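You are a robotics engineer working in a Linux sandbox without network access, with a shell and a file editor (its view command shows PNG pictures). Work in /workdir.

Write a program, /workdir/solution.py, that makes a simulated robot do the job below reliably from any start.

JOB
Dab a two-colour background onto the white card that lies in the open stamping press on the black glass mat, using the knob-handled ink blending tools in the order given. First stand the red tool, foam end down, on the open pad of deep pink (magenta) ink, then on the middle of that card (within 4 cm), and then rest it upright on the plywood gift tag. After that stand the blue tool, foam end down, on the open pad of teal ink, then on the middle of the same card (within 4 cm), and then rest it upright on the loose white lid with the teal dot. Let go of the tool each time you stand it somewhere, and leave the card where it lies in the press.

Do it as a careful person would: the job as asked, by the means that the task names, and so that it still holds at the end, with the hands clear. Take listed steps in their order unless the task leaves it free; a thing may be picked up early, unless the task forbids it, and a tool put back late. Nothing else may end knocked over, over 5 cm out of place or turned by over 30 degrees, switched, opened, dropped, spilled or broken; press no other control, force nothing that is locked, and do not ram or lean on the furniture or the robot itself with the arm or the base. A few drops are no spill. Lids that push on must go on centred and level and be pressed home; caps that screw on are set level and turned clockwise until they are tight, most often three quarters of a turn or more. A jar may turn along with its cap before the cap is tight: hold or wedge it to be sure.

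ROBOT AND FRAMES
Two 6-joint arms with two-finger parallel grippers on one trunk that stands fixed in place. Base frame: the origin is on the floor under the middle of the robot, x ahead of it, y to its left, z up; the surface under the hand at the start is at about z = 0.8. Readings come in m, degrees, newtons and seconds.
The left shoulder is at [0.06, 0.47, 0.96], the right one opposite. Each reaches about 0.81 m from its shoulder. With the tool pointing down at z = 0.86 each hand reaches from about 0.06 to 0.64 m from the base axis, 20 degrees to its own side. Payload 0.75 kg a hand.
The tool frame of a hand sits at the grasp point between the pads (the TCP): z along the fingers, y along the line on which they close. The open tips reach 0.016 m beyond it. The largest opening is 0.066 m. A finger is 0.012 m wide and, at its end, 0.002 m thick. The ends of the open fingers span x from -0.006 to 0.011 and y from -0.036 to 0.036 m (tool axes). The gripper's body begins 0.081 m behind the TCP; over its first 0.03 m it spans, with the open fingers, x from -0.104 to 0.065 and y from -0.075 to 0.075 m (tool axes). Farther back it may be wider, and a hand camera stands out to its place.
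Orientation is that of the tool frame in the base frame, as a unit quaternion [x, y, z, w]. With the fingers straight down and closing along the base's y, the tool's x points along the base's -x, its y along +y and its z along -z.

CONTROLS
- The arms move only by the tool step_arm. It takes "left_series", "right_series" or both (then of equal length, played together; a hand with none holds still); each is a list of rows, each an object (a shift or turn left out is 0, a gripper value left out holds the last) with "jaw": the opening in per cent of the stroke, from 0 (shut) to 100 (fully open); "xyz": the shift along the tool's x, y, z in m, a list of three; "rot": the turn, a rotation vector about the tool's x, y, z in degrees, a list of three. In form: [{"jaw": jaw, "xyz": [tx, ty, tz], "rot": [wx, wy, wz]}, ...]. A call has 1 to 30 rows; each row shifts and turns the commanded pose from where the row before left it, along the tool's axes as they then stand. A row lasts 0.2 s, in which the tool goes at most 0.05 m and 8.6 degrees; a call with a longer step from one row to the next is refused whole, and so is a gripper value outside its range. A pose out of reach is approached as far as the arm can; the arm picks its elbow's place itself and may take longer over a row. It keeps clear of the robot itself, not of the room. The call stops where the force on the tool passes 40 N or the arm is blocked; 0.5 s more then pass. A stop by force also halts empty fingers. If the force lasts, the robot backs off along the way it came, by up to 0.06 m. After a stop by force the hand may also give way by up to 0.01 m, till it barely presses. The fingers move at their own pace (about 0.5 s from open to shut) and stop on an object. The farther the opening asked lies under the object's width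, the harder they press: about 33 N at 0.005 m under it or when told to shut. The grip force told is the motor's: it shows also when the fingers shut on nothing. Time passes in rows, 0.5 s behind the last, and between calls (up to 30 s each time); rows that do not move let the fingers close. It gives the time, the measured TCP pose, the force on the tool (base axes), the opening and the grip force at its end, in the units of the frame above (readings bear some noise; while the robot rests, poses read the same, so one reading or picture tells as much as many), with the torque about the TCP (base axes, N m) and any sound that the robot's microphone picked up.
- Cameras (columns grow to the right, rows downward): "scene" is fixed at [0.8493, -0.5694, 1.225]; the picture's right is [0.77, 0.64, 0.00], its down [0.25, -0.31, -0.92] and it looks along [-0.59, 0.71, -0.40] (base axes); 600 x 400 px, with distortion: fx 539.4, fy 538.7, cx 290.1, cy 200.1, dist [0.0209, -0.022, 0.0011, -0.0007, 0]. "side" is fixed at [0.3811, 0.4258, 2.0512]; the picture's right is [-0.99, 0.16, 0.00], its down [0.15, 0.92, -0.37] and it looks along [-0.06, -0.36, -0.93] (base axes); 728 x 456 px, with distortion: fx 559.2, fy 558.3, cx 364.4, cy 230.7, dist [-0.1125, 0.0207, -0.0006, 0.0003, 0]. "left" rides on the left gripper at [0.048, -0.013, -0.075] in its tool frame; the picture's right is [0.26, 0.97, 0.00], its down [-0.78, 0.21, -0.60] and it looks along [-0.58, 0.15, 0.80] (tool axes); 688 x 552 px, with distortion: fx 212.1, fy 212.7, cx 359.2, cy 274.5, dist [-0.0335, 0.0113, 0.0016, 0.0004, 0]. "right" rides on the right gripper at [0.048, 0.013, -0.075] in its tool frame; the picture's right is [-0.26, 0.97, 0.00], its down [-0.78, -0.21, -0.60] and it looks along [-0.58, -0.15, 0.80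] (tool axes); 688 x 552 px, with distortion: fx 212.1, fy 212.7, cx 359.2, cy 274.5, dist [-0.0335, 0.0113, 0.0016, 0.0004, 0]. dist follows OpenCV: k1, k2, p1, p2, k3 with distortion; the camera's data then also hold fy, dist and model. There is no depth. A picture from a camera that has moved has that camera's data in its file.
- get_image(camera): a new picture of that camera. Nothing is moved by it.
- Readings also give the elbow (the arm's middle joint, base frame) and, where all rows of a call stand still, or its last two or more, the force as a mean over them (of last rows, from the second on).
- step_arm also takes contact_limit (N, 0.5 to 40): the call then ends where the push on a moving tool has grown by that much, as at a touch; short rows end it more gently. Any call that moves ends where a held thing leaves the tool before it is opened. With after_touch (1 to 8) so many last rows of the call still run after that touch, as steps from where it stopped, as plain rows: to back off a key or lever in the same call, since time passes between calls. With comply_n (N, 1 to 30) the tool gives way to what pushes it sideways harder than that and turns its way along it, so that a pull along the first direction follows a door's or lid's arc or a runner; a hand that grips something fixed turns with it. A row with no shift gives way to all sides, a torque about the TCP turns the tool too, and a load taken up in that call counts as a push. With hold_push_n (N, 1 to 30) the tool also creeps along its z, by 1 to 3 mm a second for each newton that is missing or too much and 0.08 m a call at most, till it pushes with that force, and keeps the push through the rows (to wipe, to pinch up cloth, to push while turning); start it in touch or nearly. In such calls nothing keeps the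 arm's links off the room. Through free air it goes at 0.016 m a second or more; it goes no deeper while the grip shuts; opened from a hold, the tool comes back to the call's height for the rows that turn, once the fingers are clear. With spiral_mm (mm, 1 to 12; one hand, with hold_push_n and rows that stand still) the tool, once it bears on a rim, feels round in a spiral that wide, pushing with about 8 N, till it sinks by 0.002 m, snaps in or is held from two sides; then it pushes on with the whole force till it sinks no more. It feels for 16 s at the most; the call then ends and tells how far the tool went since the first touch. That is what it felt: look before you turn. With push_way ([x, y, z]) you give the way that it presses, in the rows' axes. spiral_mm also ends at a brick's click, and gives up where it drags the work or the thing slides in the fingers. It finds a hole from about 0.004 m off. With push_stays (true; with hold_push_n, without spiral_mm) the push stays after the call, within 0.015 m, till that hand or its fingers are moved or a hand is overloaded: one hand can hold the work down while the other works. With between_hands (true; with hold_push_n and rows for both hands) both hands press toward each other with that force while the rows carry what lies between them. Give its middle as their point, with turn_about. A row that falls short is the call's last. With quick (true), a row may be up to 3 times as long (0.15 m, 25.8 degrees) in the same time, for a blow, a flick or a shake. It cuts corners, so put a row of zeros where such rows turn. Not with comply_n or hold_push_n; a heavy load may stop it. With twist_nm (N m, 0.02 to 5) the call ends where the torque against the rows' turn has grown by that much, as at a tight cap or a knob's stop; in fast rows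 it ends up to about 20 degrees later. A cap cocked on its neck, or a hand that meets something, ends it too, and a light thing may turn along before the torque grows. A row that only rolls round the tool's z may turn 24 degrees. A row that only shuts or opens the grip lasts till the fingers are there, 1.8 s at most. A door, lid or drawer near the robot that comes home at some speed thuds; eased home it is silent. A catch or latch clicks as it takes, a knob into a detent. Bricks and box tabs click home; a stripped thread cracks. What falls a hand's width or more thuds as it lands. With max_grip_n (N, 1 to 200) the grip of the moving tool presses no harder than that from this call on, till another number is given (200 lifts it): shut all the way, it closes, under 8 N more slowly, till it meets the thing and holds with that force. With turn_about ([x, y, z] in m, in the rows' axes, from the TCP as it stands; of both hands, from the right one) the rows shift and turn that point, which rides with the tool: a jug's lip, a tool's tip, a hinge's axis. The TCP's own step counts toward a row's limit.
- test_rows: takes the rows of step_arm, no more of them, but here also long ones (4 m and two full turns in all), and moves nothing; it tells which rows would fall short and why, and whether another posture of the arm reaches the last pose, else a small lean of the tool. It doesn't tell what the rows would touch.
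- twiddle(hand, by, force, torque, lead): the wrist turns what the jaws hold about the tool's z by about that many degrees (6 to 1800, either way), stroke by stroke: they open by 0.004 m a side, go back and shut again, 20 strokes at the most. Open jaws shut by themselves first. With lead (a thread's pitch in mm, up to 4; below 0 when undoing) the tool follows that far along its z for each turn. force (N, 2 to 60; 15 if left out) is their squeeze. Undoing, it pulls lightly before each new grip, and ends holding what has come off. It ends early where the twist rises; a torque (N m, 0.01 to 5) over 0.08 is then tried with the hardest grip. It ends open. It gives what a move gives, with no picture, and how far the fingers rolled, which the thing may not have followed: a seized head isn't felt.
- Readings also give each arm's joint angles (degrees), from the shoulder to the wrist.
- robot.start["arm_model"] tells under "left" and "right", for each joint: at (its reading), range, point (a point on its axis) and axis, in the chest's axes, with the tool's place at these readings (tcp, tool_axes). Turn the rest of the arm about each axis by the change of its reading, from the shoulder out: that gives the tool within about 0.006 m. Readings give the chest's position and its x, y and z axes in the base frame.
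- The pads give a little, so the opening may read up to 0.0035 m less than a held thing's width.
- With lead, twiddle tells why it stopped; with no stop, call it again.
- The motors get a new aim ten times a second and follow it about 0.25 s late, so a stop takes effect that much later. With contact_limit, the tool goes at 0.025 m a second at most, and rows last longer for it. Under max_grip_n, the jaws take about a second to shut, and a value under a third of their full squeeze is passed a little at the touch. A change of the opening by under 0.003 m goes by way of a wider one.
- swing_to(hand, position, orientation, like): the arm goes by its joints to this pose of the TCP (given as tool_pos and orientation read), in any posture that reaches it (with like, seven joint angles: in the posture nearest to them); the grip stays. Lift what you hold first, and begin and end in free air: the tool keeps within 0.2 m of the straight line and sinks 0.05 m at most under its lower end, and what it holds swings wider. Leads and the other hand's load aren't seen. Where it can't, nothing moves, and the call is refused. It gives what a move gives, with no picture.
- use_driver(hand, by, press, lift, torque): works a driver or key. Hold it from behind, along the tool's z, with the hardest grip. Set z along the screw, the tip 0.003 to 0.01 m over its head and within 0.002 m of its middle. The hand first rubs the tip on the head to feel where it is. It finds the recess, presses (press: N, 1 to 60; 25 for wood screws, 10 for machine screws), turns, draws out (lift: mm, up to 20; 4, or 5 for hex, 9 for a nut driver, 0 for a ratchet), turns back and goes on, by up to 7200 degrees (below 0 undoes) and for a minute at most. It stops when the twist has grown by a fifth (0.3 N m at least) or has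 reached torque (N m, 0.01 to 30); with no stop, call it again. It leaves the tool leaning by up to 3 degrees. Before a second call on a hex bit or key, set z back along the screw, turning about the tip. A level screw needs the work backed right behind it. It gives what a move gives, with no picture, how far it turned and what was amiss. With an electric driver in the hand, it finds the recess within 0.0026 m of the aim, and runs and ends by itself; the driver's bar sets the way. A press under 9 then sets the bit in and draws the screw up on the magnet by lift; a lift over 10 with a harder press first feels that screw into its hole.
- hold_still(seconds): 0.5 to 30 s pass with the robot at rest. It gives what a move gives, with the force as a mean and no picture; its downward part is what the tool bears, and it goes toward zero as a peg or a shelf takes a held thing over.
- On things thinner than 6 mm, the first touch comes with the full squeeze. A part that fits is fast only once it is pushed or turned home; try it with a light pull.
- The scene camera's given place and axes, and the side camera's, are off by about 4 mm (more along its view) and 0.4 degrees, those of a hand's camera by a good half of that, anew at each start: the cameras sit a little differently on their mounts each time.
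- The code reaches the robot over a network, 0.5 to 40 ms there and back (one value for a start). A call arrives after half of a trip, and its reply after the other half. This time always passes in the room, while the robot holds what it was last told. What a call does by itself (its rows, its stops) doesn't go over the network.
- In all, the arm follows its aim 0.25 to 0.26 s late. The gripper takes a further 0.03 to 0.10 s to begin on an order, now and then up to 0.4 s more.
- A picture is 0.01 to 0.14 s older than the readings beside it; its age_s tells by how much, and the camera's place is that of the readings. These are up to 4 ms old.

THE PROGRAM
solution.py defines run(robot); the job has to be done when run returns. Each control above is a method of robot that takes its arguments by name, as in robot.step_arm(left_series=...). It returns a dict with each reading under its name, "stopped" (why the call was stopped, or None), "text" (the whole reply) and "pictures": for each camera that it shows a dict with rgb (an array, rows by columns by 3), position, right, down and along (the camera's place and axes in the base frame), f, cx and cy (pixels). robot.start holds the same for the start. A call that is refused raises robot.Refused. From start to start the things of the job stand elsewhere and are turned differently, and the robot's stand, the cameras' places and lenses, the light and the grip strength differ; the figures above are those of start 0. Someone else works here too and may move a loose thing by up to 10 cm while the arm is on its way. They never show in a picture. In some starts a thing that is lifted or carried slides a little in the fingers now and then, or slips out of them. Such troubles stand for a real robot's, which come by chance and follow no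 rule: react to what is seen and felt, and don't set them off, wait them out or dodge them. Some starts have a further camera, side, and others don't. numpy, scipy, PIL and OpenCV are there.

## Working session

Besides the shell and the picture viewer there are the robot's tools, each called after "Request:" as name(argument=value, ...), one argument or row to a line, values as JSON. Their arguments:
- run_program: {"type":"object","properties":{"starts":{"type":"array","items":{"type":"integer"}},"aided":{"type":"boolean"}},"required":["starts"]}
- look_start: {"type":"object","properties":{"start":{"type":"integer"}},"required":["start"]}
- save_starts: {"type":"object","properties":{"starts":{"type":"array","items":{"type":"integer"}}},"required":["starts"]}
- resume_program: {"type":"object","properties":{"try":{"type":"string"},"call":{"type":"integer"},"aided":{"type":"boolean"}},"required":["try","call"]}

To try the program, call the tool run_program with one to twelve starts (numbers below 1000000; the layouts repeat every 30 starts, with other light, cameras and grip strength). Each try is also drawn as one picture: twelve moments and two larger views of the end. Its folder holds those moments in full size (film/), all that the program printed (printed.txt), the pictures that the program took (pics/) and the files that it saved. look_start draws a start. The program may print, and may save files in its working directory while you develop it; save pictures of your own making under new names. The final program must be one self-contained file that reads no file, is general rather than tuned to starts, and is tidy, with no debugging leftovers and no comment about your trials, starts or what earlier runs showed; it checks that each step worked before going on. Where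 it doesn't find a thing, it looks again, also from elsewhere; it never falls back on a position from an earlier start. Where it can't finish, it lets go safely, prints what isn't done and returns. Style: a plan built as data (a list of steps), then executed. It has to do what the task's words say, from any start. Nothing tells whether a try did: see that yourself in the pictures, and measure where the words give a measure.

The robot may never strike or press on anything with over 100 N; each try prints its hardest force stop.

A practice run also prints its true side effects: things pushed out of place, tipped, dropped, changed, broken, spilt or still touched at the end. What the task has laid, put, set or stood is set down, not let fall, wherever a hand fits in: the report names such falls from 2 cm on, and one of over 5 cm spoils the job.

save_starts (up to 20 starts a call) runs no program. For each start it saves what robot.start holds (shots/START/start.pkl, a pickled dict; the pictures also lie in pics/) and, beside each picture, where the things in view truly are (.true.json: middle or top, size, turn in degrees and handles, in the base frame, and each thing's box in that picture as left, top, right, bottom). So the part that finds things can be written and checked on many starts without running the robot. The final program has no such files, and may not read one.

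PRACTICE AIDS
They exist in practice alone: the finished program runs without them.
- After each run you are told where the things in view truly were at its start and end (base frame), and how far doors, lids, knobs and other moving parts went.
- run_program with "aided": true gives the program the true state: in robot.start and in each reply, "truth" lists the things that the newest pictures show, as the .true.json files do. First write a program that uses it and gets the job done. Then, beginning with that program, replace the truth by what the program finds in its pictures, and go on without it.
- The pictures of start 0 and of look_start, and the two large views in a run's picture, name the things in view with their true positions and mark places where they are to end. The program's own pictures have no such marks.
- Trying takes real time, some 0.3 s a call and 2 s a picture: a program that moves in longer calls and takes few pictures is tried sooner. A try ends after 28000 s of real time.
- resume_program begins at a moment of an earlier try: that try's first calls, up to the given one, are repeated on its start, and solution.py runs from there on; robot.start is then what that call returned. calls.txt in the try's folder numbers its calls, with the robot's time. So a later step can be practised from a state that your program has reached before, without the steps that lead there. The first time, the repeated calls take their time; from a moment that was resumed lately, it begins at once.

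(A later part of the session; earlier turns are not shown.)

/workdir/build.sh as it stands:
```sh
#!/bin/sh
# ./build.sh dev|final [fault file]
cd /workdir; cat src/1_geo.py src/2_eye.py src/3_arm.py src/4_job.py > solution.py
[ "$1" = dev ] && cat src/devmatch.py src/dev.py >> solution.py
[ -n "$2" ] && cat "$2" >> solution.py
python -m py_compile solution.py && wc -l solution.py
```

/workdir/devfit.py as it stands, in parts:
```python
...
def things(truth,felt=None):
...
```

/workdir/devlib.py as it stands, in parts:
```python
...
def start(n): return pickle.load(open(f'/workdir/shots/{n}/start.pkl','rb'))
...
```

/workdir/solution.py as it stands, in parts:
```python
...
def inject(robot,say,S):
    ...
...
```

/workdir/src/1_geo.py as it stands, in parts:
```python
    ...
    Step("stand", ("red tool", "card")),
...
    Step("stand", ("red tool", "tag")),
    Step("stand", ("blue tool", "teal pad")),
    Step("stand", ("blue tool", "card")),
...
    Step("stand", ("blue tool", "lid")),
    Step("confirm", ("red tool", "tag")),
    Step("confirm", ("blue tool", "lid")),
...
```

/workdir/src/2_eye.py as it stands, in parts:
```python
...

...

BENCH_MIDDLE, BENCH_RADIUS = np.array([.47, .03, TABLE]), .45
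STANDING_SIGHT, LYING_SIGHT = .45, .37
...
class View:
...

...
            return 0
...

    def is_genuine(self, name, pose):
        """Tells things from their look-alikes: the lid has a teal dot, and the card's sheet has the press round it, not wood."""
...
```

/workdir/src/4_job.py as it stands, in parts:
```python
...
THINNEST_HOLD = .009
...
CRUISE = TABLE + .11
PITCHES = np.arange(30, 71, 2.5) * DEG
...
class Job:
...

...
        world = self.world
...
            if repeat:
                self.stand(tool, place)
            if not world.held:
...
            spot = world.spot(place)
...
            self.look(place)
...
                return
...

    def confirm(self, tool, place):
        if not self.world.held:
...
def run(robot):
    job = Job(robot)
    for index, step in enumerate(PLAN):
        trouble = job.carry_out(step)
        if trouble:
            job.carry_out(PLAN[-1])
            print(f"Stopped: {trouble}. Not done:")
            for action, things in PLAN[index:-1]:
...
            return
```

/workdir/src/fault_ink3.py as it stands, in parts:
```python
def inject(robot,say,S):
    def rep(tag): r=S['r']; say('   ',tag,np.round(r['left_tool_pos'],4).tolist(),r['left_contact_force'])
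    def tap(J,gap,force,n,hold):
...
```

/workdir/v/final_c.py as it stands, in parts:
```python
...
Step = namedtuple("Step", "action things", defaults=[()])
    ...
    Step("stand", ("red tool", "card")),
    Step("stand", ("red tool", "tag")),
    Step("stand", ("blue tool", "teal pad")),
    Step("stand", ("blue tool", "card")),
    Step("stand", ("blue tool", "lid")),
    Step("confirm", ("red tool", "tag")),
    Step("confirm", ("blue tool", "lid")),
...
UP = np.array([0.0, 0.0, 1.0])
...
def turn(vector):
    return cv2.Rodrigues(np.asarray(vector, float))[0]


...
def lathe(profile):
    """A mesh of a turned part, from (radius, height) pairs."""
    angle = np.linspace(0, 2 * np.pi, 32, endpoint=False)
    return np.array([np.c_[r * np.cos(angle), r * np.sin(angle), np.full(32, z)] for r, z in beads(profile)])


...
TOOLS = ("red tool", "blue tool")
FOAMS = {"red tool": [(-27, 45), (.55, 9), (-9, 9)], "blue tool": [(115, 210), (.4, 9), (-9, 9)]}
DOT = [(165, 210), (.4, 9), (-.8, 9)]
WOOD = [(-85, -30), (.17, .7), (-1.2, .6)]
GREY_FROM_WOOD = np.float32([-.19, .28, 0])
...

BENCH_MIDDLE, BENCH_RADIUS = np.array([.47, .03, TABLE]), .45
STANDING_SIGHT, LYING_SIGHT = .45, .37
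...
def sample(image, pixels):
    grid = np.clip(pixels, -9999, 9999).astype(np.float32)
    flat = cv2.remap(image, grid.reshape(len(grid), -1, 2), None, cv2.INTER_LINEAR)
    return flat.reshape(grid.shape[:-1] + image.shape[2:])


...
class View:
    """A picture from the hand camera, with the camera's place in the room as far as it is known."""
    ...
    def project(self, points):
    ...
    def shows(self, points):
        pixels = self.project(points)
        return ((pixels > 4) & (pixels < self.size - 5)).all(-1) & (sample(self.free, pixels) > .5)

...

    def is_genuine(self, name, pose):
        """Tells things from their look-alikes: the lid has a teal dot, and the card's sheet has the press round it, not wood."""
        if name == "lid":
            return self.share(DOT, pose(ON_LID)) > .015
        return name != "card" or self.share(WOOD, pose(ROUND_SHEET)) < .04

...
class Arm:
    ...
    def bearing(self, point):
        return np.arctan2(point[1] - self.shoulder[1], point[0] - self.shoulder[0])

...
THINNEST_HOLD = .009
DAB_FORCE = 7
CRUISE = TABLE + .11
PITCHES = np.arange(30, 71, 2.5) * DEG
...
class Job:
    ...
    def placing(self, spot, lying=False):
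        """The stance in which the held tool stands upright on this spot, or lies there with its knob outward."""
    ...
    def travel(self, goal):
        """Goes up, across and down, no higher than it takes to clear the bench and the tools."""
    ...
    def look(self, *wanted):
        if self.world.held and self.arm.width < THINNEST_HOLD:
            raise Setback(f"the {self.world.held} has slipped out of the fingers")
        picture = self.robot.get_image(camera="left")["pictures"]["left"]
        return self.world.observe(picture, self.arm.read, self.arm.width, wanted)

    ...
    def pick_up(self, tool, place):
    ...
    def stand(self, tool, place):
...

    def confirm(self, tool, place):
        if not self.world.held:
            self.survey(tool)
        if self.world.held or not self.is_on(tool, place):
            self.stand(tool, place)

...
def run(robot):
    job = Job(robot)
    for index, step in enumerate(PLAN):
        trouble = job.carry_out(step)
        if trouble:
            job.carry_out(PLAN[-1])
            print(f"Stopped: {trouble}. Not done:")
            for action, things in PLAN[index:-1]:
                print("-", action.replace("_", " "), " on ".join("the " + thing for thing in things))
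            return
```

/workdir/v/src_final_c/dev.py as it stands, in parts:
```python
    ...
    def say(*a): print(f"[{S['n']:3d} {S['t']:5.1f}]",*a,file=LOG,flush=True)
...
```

View /workdir/v/a.png

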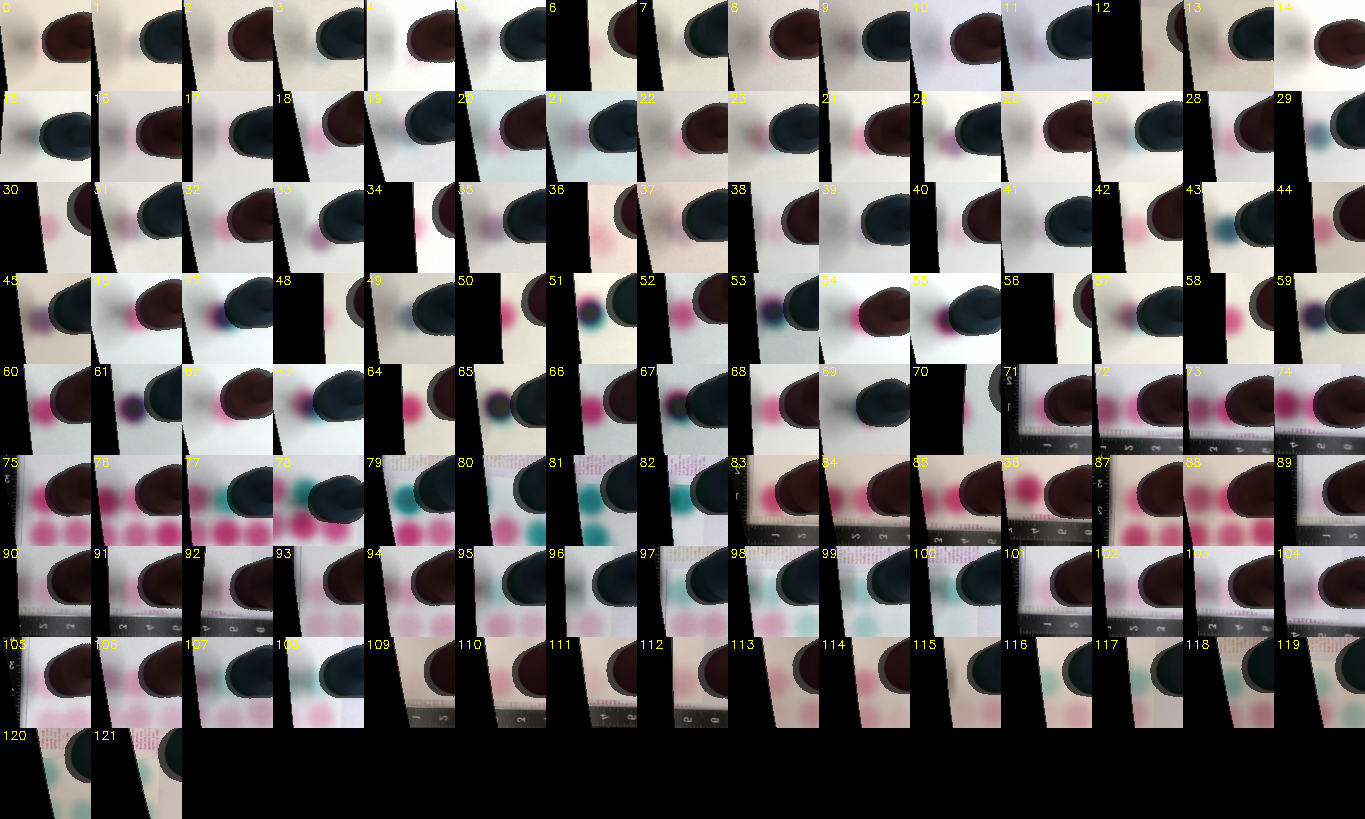

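```bash
cd /workdir
python3 - <<'E'
def sub(p,a,b):
    s=open(p).read(); assert s.count(a)==1,(p,a,s.count(a)); open(p,'w').write(s.replace(a,b))
import glob
def where(a): 
    f=[p for p in sorted(glob.glob('src/[1-4]_*.py')) if a in open(p).read()]; assert len(f)==1,(a,f); return f[0]
def S(a,b): sub(where(a),a,b)
S('''    Step("stand", ("red tool", "tag")),
''','''    Step("dab", ("red tool", "card", "tag")),
    Step("stand", ("red tool", "tag")),
''')
S('''    Step("stand", ("blue tool", "lid")),
''','''    Step("dab", ("blue tool", "card", "lid")),
    Step("stand", ("blue tool", "lid")),
''')
S('''DOT = [(165, 210), (.4, 9), (-.8, 9)]
''','''DOT = [(165, 210), (.4, 9), (-.8, 9)]
''')
S('''BENCH_MIDDLE, BENCH_RADIUS =''','''# How much red, green and blue light the ink of each tool takes away.
INKS = np.array([(.15, 1, .6), (1, .35, .35)])
ROUND_DAB = lathe([(0, 0), (.034, 0)])

BENCH_MIDDLE, BENCH_RADIUS =''')
S('''    def is_genuine(self, name, pose):''','''    def ink(self, tool, spot):
        """How strongly this tool's ink shows on the white paper about a spot."""
        shown = self.shows(spot + ROUND_DAB)
        if shown.mean() < .3:
            return 0
        light = np.log(sample(self.rgb, self.project(spot + ROUND_DAB))[shown])
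        amounts = (np.percentile(light, 90, axis=0) - light) @ np.linalg.pinv(INKS)
        return np.percentile(amounts[:, TOOLS.index(tool)], 90)

    def is_genuine(self, name, pose):''')
S('''DAB_FORCE = 7
''','''DAB_FORCE, MOST_DABS, ENOUGH_INK = 7, 4, .4
''')
S('''    def confirm(self, tool, place):''','''    def dab(self, tool, place, next_place):
        """Presses the standing tool, lifts it aside and looks for its ink. While that is faint, it stands the tool there anew."""
        world = self.world
        for repeat in range(MOST_DABS):
            if repeat:
                self.stand(tool, place)
            if not world.held:
                self.pick_up(tool, next_place)
            spot = world.spot(place)
            self.travel(self.placing(spot + turn(self.arm.bearing(spot) * UP) @ [-.035, -.05, .045]))
            self.look(place)
            if world.view.ink(tool, world.spot(place)) > ENOUGH_INK:
                return
        print(f"Not done: the ink of the {tool} hardly shows on the {place}.")

    def confirm(self, tool, place):''')
S('''" on ".join("the " + thing for thing in things))''','''" on ".join("the " + thing for thing in things[:2]))''')
E
cat > src/fault_dab.py <<'E'


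def inject(robot,say,S):
    o=View.ink; C={}
    force=abs(robot.start['left_tool_pos'][0]*1e4)>=0 and FORCE_REPEAT
    def ink(v,tool,spot):
        r=o(v,tool,spot); say('INK',tool,'%.2f'%r,'other %.2f'%o(v,TOOLS[1-TOOLS.index(tool)],spot),'shown %.2f'%v.shows(spot+ROUND_DAB).mean(),'core %.2f'%v.shows(spot+ROUND_DAB[:4]).mean())
        g=np.arange(-60,61)/1000; X,Y=np.meshgrid(g,g); P=np.dstack([X,Y,0*X])+spot
        T=np.clip(sample(v.rgb,v.project(P))*np.exp(v.wood[2])-6,0,255).astype(np.uint8)[...,::-1].copy(); T[~v.shows(P)]//=3
        cv2.circle(T,(60,60),34,(0,200,0),1); cv2.putText(T,'%.2f'%r,(2,11),0,.4,(0,255,255),1); cv2.imwrite(f"ink_{S['n']:03d}.png",T)
        C[tool]=C.get(tool,0)+1
        return 0 if force and C[tool]==1 else r
    View.ink=ink
FORCE_REPEAT=True
E
./build.sh dev src/fault_dab.py; diff v/final_c.py <(cat src/[1-4]_*.py)
```

```text
1134 solution.py
17a18
>     Step("dab", ("red tool", "card", "tag")),
20a22
>     Step("dab", ("blue tool", "card", "lid")),
130a133,136
> # How much red, green and blue light the ink of each tool takes away.
> INKS = np.array([(.15, 1, .6), (1, .35, .35)])
> ROUND_DAB = lathe([(0, 0), (.034, 0)])
> 
235a242,250
>     def ink(self, tool, spot):
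>         """How strongly this tool's ink shows on the white paper about a spot."""
>         shown = self.shows(spot + ROUND_DAB)
>         if shown.mean() < .3:
>             return 0
>         light = np.log(sample(self.rgb, self.project(spot + ROUND_DAB))[shown])
>         amounts = (np.percentile(light, 90, axis=0) - light) @ np.linalg.pinv(INKS)
>         return np.percentile(amounts[:, TOOLS.index(tool)], 90)
> 
559a575,576
>         *upper, roll, wrist, spin = reply[self.name + "_joint angles"]
>         self.unrolled = [*upper, 0, wrist, spin + roll]
594a612,624
>     def order(self, control, **arguments):
>         """Gives the robot an order. One that is refused or cut short leaves the commanded pose unknown."""
>         was_lost, self.lost = self.lost, True
>         reply = control(**arguments)
>         self.note(reply)
>         if reply["stopped"]:
>             if self.joints(self.stance)[2] < self.least_elbow + 6 * DEG:
>                 self.least_elbow += 3 * DEG
>             raise Setback(reply["stopped"])
>         if "out of reach" in reply["text"]:
>             raise Setback("the arm has fallen short on its way")
>         self.lost = was_lost
> 
597,603c627
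<             reply = self.robot.step_arm(**{self.name + "_series": rows[first:first + 30]}, **options)
<             self.note(reply)
<             if reply["stopped"]:
<                 self.lost = True
<                 if self.joints(self.stance)[2] < self.least_elbow + 6 * DEG:
<                     self.least_elbow += 3 * DEG
<                 raise Setback(reply["stopped"])
---
>             self.order(self.robot.step_arm, **{self.name + "_series": rows[first:first + 30]}, **options)
606,609c630,634
<         """Goes to a stance by an absolute order, which also makes the commanded pose known."""
<         self.aim, self.command, self.lost = self.joints(stance), self.pose(stance), False
<         self.note(self.robot.swing_to(hand=self.name, position=self.command.p.tolist(),
<                                       orientation=Rotation.from_matrix(self.command.R).as_quat().tolist()))
---
>         """Goes to a stance by an absolute order, which also makes the commanded pose known and unrolls the forearm."""
>         self.aim, self.command, self.lost = self.joints(stance), self.pose(stance), True
>         self.order(self.robot.swing_to, hand=self.name, position=self.command.p.tolist(),
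>                    orientation=Rotation.from_matrix(self.command.R).as_quat().tolist(), like=self.unrolled)
>         self.lost = False
675c700
< DAB_FORCE = 7
---
> DAB_FORCE, MOST_DABS, ENOUGH_INK = 7, 4, .4
957a983,997
>     def dab(self, tool, place, next_place):
>         """Presses the standing tool, lifts it aside and looks for its ink. While that is faint, it stands the tool there anew."""
>         world = self.world
>         for repeat in range(MOST_DABS):
>             if repeat:
>                 self.stand(tool, place)
>             if not world.held:
>                 self.pick_up(tool, next_place)
>             spot = world.spot(place)
>             self.travel(self.placing(spot + turn(self.arm.bearing(spot) * UP) @ [-.035, -.05, .045]))
>             self.look(place)
>             if world.view.ink(tool, world.spot(place)) > ENOUGH_INK:
>                 return
>         print(f"Not done: the ink of the {tool} hardly shows on the {place}.")
> 
1000c1040
<                 print("-", action.replace("_", " "), " on ".join("the " + thing for thing in things))
---
>                 print("-", action.replace("_", " "), " on ".join("the " + thing for thing in things[:2]))
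```

Request:
run_program(
  starts=[543376,12,10,976346],
  aided=true,
)

```text
start 543376: the program ran to its end; ended at 268 s after 202 calls; force stops 0; side effects: none; picture: runs/045_start543376/film.png
truly, at the start (base frame, m): ink blending tool middle [0.471, 0.173, 0.835], turned -86.0 degrees; pink ink pad middle [0.412, 0.051, 0.809], turned -2.0 degrees; card panel middle [0.667, 0.184, 0.81], its own corners [[0.596, 0.237, 0.81], [0.598, 0.128, 0.81], [0.739, 0.131, 0.81], [0.737, 0.24, 0.81]], 100% lying open; plywood gift tag middle [0.427, -0.121, 0.801], turned 30.0 degrees; ink blending tool middle [0.307, 0.25, 0.835], turned 99.0 degrees; teal ink pad middle [0.308, 0.098, 0.809], turned 174.0 degrees; teal ink pad lid middle [0.3, -0.08, 0.806], turned -90.0 degrees; grey ink pad lid middle [0.529, -0.072, 0.82], turned 2.0 degrees; grey ink pad middle [0.529, -0.072, 0.814], turned 2.0 degrees; lilac ink pad middle [0.659, 0.346, 0.814], turned -105.0 degrees; masking tape strip middle [0.642, 0.076, 0.813], turned -90.0 degrees; stamping press middle [0.698, 0.16, 0.812], turned -90.0 degrees; scrap paper sheet middle [0.698, 0.162, 0.809], its own corners [[0.589, 0.244, 0.809], [0.59, 0.079, 0.809], [0.807, 0.08, 0.809], [0.806, 0.246, 0.809]], 100% lying open; glass craft mat middle [0.708, 0.106, 0.802], turned -90.0 degrees
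truly, at the end (base frame, m): ink blending tool middle [0.431, -0.123, 0.838], turned -109.0 degrees; pink ink pad middle [0.412, 0.051, 0.809], turned -2.0 degrees; card panel middle [0.668, 0.183, 0.81], its own corners [[0.595, 0.236, 0.81], [0.599, 0.127, 0.81], [0.74, 0.131, 0.81], [0.736, 0.24, 0.81]], 100% lying open; plywood gift tag middle [0.427, -0.121, 0.801], turned 30.0 degrees; ink blending tool middle [0.3, -0.082, 0.848], turned 82.0 degrees; teal ink pad middle [0.307, 0.099, 0.809], turned 174.0 degrees; teal ink pad lid middle [0.3, -0.08, 0.806], turned -90.0 degrees; grey ink pad lid middle [0.529, -0.072, 0.82], turned 2.0 degrees; cleaning cloth middle [0.405, -0.674, 0.803], its own corners [[0.296, -0.577, 0.803], [0.305, -0.772, 0.803], [0.502, -0.764, 0.806], [0.493, -0.57, 0.803]], 100% lying open; grey ink pad middle [0.529, -0.072, 0.814], turned 2.0 degrees; masking tape strip middle [0.642, 0.076, 0.813], turned -90.0 degrees; stamping press middle [0.698, 0.16, 0.812], turned -90.0 degrees; scrap paper sheet middle [0.698, 0.162, 0.809], its own corners [[0.589, 0.244, 0.809], [0.59, 0.078, 0.809], [0.808, 0.08, 0.809], [0.806, 0.246, 0.809]], 100% lying open; lilac ink pad middle [0.659, 0.346, 0.814], turned -105.0 degrees; glass craft mat middle [0.708, 0.107, 0.802], turned -90.0 degrees
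truly, parts that move: stamping press lid turns from 0 (shut) to 181 (open) degrees: 181 at the start, 181 to 181 on the way, 181 at the end

start 12: the program ran to its end; ended at 279 s after 203 calls; force stops 0; side effects: none; picture: runs/045_start12/film.png
truly, at the start (base frame, m): ink blending tool middle [0.449, 0.157, 0.835], turned -120.0 degrees; pink ink pad middle [0.425, 0.066, 0.809], turned -97.0 degrees; card panel middle [0.667, 0.184, 0.81], its own corners [[0.596, 0.237, 0.81], [0.598, 0.128, 0.81], [0.739, 0.131, 0.81], [0.737, 0.24, 0.81]], 100% lying open; plywood gift tag middle [0.437, -0.209, 0.801], turned 88.0 degrees; ink blending tool middle [0.261, 0.18, 0.835], turned -14.0 degrees; teal ink pad middle [0.27, 0.059, 0.809], turned 90.0 degrees; teal ink pad lid middle [0.3, -0.08, 0.806], turned -90.0 degrees; grey ink pad lid middle [0.529, -0.072, 0.82], turned 2.0 degrees; grey ink pad middle [0.529, -0.072, 0.814], turned 2.0 degrees; masking tape strip middle [0.642, 0.076, 0.813], turned -90.0 degrees
truly, at the end (base frame, m): ink blending tool middle [0.437, -0.21, 0.838], turned -136.0 degrees; pink ink pad middle [0.425, 0.066, 0.809], turned -97.0 degrees; card panel middle [0.667, 0.183, 0.81], its own corners [[0.595, 0.236, 0.81], [0.598, 0.127, 0.81], [0.739, 0.131, 0.81], [0.735, 0.24, 0.81]], 100% lying open; plywood gift tag middle [0.437, -0.209, 0.801], turned 88.0 degrees; ink blending tool middle [0.3, -0.082, 0.848], turned -11.0 degrees; teal ink pad middle [0.27, 0.059, 0.809], turned 90.0 degrees; teal ink pad lid middle [0.3, -0.08, 0.806], turned -90.0 degrees; grey ink pad lid middle [0.529, -0.072, 0.82], turned 2.0 degrees; cleaning cloth middle [0.405, -0.674, 0.803],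 its own corners [[0.296, -0.577, 0.803], [0.305, -0.772, 0.803], [0.502, -0.764, 0.806], [0.493, -0.57, 0.803]], 100% lying open; grey ink pad middle [0.529, -0.072, 0.814], turned 2.0 degrees; masking tape strip middle [0.642, 0.076, 0.813], turned -90.0 degrees; scrap paper sheet middle [0.697, 0.161, 0.809], its own corners [[0.588, 0.244, 0.809], [0.589, 0.078, 0.809], [0.806, 0.079, 0.809], [0.805, 0.245, 0.809]], 100% lying open; stamping press middle [0.698, 0.16, 0.812], turned -90.0 degrees; lilac ink pad middle [0.659, 0.346, 0.814], turned -105.0 degrees; glass craft mat middle [0.708, 0.106, 0.802], turned -90.0 degrees; background stamp middle [0.67, -0.063, 0.817], turned -89.0 degrees
truly, parts that move: stamping press lid turns from 0 (shut) to 181 (open) degrees: 181 at the start, 181 to 181 on the way, 181 at the end

start 10: the program ran to its end; ended at 263 s after 201 calls; force stops 0; side effects: none; picture: runs/045_start10/film.png
truly, at the start (base frame, m): ink blending tool middle [0.462, 0.216, 0.835], turned 7.0 degrees; pink ink pad middle [0.418, 0.086, 0.809], turned -83.0 degrees; card panel middle [0.667, 0.234, 0.81], its own corners [[0.596, 0.286, 0.81], [0.598, 0.177, 0.81], [0.739, 0.181, 0.81], [0.737, 0.29, 0.81]], 100% lying open; plywood gift tag middle [0.413, -0.004, 0.801], turned -102.0 degrees; ink blending tool middle [0.298, 0.22, 0.835], turned 136.0 degrees; teal ink pad middle [0.275, 0.108, 0.809], turned -172.0 degrees; teal ink pad lid middle [0.3, -0.03, 0.806], turned -90.0 degrees; grey ink pad lid middle [0.529, -0.022, 0.82], turned 2.0 degrees; grey ink pad middle [0.529, -0.022, 0.814], turned 2.0 degrees; background stamp middle [0.67, -0.014, 0.817], turned -89.0 degrees; masking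 tape strip middle [0.642, 0.126, 0.813], turned -90.0 degrees; stamping press lid middle [0.699, 0.004, 0.812], turned to 181.0 degrees (shut 0.0, open 181.0); foam pad middle [0.699, -0.005, 0.807], its own corners [[0.586, 0.073, 0.807], [0.594, -0.093, 0.806], [0.812, -0.083, 0.807], [0.804, 0.083, 0.807]], 100% lying open; spare card panel middle [0.62, -0.3, 0.8], its own corners [[0.553, -0.243, 0.8], [0.547, -0.35, 0.8], [0.687, -0.358, 0.8], [0.693, -0.25, 0.8]], 100% lying open; lilac ink pad middle [0.659, 0.396, 0.814], turned -105.0 degrees; stamping press middle [0.698, 0.21, 0.812], turned -90.0 degrees
truly, at the end (base frame, m): ink blending tool middle [0.415, -0.005, 0.838], turned -11.0 degrees; pink ink pad middle [0.418, 0.086, 0.809], turned -83.0 degrees; card panel middle [0.668, 0.233, 0.81], its own corners [[0.596, 0.286, 0.81], [0.598, 0.177, 0.81], [0.739, 0.18, 0.81], [0.737, 0.289, 0.81]], 100% lying open; plywood gift tag middle [0.413, -0.004, 0.801], turned -102.0 degrees; ink blending tool middle [0.303, -0.032, 0.848], turned 123.0 degrees; teal ink pad middle [0.275, 0.108, 0.809], turned -172.0 degrees; teal ink pad lid middle [0.3, -0.03, 0.806], turned -90.0 degrees; grey ink pad lid middle [0.529, -0.022, 0.82], turned 2.0 degrees; grey ink pad middle [0.529, -0.022, 0.814], turned 2.0 degrees; cleaning cloth middle [0.405, -0.624, 0.803], its own corners [[0.296, -0.527, 0.803], [0.305, -0.722, 0.803], [0.501, -0.714, 0.806], [0.493, -0.52, 0.803]], 100% lying open; masking tape strip middle [0.642, 0.126, 0.813], turned -90.0 degrees; scrap paper sheet middle [0.698, 0.211, 0.809], its own corners [[0.589, 0.294, 0.809], [0.59, 0.128, 0.809], [0.807, 0.129, 0.809], [0.806, 0.295, 0.809]], 100% lying open; stamping press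 middle [0.698, 0.21, 0.812], turned -90.0 degrees; glass craft mat middle [0.708, 0.156, 0.802], turned -90.0 degrees; background stamp middle [0.67, -0.014, 0.817], turned -89.0 degrees; lilac ink pad middle [0.659, 0.396, 0.814], turned -105.0 degrees
truly, parts that move: stamping press lid turns from 0 (shut) to 181 (open) degrees: 181 at the start, 181 to 181 on the way, 181 at the end

start 976346: the program ran to its end; ended at 269 s after 199 calls; force stops 0; side effects: none; picture: runs/045_start976346/film.png
truly, at the start (base frame, m): ink blending tool middle [0.407, 0.236, 0.835], turned 96.0 degrees; pink ink pad middle [0.432, 0.126, 0.809], turned 23.0 degrees; card panel middle [0.667, 0.184, 0.81], its own corners [[0.596, 0.236, 0.81], [0.598, 0.127, 0.81], [0.739, 0.131, 0.81], [0.737, 0.24, 0.81]], 100% lying open; plywood gift tag middle [0.366, -0.196, 0.801], turned 164.0 degrees; ink blending tool middle [0.312, 0.251, 0.835], turned -11.0 degrees; teal ink pad middle [0.288, 0.097, 0.809], turned -12.0 degrees; teal ink pad lid middle [0.3, -0.08, 0.806], turned -90.0 degrees; grey ink pad lid middle [0.529, -0.072, 0.82], turned 2.0 degrees; grey ink pad middle [0.529, -0.072, 0.814], turned 2.0 degrees; masking tape strip middle [0.642, 0.076, 0.813], turned -90.0 degrees; background stamp middle [0.67, -0.064, 0.817], turned -89.0 degrees; lilac ink pad middle [0.659, 0.346, 0.814], turned -105.0 degrees; stamping press middle [0.698, 0.16, 0.812], turned -90.0 degrees; scrap paper sheet middle [0.698, 0.162, 0.809], its own corners [[0.589, 0.244, 0.809], [0.59, 0.079, 0.809], [0.807, 0.08, 0.809], [0.806, 0.245, 0.809]], 100% lying open; stamping press lid middle [0.699, -0.046, 0.812], turned to 181.0 degrees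 (shut 0.0, open 181.0); foam pad middle [0.699, -0.055, 0.807], its own corners [[0.586, 0.023, 0.807], [0.594, -0.143, 0.806], [0.812, -0.133, 0.807], [0.804, 0.033, 0.807]], 100% lying open
truly, at the end (base frame, m): ink blending tool middle [0.366, -0.197, 0.838], turned 70.0 degrees; pink ink pad middle [0.432, 0.126, 0.809], turned 23.0 degrees; card panel middle [0.667, 0.184, 0.81], its own corners [[0.595, 0.237, 0.81], [0.598, 0.128, 0.81], [0.739, 0.131, 0.81], [0.736, 0.24, 0.81]], 100% lying open; plywood gift tag middle [0.366, -0.196, 0.801], turned 164.0 degrees; ink blending tool middle [0.303, -0.083, 0.848], turned -46.0 degrees; teal ink pad middle [0.289, 0.097, 0.809], turned -12.0 degrees; teal ink pad lid middle [0.3, -0.08, 0.806], turned -90.0 degrees; grey ink pad lid middle [0.529, -0.072, 0.82], turned 2.0 degrees; cleaning cloth middle [0.405, -0.674, 0.803], its own corners [[0.296, -0.577, 0.803], [0.305, -0.772, 0.803], [0.501, -0.764, 0.806], [0.493, -0.57, 0.803]], 100% lying open; grey ink pad middle [0.529, -0.072, 0.814], turned 2.0 degrees; masking tape strip middle [0.642, 0.076, 0.813], turned -90.0 degrees; scrap paper sheet middle [0.698, 0.163, 0.809], its own corners [[0.588, 0.245, 0.809], [0.589, 0.079, 0.809], [0.807, 0.08, 0.809], [0.806, 0.246, 0.809]], 100% lying open; stamping press middle [0.698, 0.16, 0.812], turned -90.0 degrees; lilac ink pad middle [0.659, 0.346, 0.814], turned -105.0 degrees; glass craft mat middle [0.708, 0.106, 0.802], turned -90.0 degrees
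truly, parts that move: stamping press lid turns from 0 (shut) to 181 (open) degrees: 181 at the start, 181 to 181 on the way, 181 at the end; tools drawer slides from 0 (shut) to 340 (open) mm: 0 at the start, 0 to 0 on the way, 0 at the end
```

```bash
cd /workdir
for d in runs/045*; do echo $d; grep -E "INK|Setback|STOPPED|TEXT|park" $d/trace.txt | cut -c1-140; done; python3 inks.py 045 | cut -c1-32
python3 - <<'E'
import glob,cv2,numpy as np
rows=[np.hstack([cv2.imread(f) for f in sorted(glob.glob(d+'/ink_*.png'))][:4]) for d in sorted(glob.glob('runs/045*'))]
cv2.imwrite('v/a.png',cv2.resize(np.vstack([np.hstack(rows[:2]),np.hstack(rows[2:])]),None,fx=1.5,fy=1.5))
E
```

```text
runs/045_start10
[ 65  85.6] INK red tool 0.64 other 0.04 shown 0.93 core 1.00
[ 90 116.2] INK red tool 1.66 other 0.13 shown 0.93 core 1.00
[160 209.5] INK blue tool 1.33 other 1.20 shown 0.92 core 1.00
[184 238.6] INK blue tool 1.33 other 1.15 shown 0.93 core 1.00
runs/045_start12
[ 64  89.7] INK red tool 0.64 other 0.00 shown 0.92 core 1.00
[ 89 121.5] INK red tool 1.22 other 0.01 shown 0.89 core 1.00
[158 218.7] INK blue tool 1.24 other 1.18 shown 0.89 core 1.00
[182 248.2] INK blue tool 1.20 other 1.17 shown 0.87 core 1.00
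runs/045_start543376
[ 64  86.4] INK red tool 0.62 other 0.02 shown 0.93 core 1.00
[ 89 117.4] INK red tool 1.62 other 0.05 shown 0.93 core 1.00
[159 210.9] INK blue tool 1.31 other 1.32 shown 0.91 core 1.00
[183 241.1] INK blue tool 1.34 other 1.19 shown 0.91 core 1.00
runs/045_start976346
[ 62  83.7] INK red tool 0.31 other 0.02 shown 0.97 core 1.00
[ 87 115.1] INK red tool 1.60 other 0.03 shown 0.95 core 1.00
[155 210.1] INK blue tool 0.15 other 1.60 shown 0.91 core 1.00
[180 242.1] INK blue tool 1.36 other 1.23 shown 0.92 core 1.00
045_start10       [1.15 1.37]  p
045_start12       [1.28 1.3 ]  p
045_start543376   [1.28 1.42]  p
045_start976346   [1.31 1.41]  p
```

View /workdir/v/a.png

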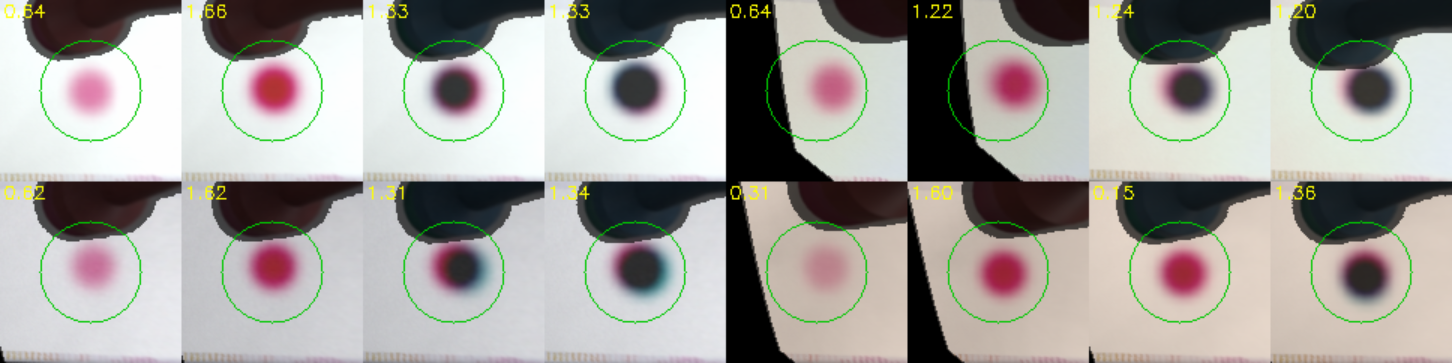

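```bash
cd /workdir; ./build.sh final; cp solution.py v/final_d.py; rm -rf v/src_final_d; cp -r src v/src_final_d; awk '{ if (length($0)>130) print FILENAME": "FNR": "length($0) }' solution.py; python3 -m pyflakes solution.py 2>&1 | head -3; grep -nE "open\(|truth|pickle|imwrite|print\(" solution.py; grep -n "^\s*#" solution.py | cut -c1-150
S=$(python3 - <<'E'
import random,glob
used={int(d.split('start')[1]) for d in glob.glob('runs/*start*')}
random.seed(46); out=[]
for lay in random.sample(range(30),12):
    while True:
        n=random.randrange(1000,33000)*30+lay
        if n not in used: out.append(n); break
print(out)
E
); echo $S
```

```text
1041 solution.py
solution.py: 346: 132
python3.13: No module named pyflakes
996:        print(f"Not done: the ink of the {tool} hardly shows on the {place}.")
1038:            print(f"Stopped: {trouble}. Not done:")
1040:                print("-", action.replace("_", " "), " on ".join("the " + thing for thing in things[:2]))
29:# A tool that stands on one of these is pressed down before it is lifted off, since its own weight passes no ink.
37:# Geometry
97:# The things. A colour is a range each of hue (degrees), saturation and log brightness, with the table's wood as the standard.
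127:# The white card lies on a larger sheet of scrap paper, which stands out from the press and is found first.
128:# PAPER is a millimetre grid over that sheet, and the card's middle lies within the part ROOM_FOR_CARD of it.
133:# How much red, green and blue light the ink of each tool takes away.
141:# One finger as two convex parts, in the tool frame with y counted outward from its pad.
146:# Seeing
543:# Moving
695:# The job
708:# The way in to a knob: how far the fingers are drawn back from it, and how far off they may be there.
711:# Points on the outside of the open fingers, the gripper's body and the wrist, in the tool frame.
717:# Lookouts over the bench: distance from the shoulder, bearing, height and pitch.
727:    # Where the hand must go
810:    # Looking
851:    # Handling a tool
961:    # Steps
[961138, 818792, 61632, 59851, 97788, 799885, 344647, 651440, 841096, 83524, 858864, 60347]
```

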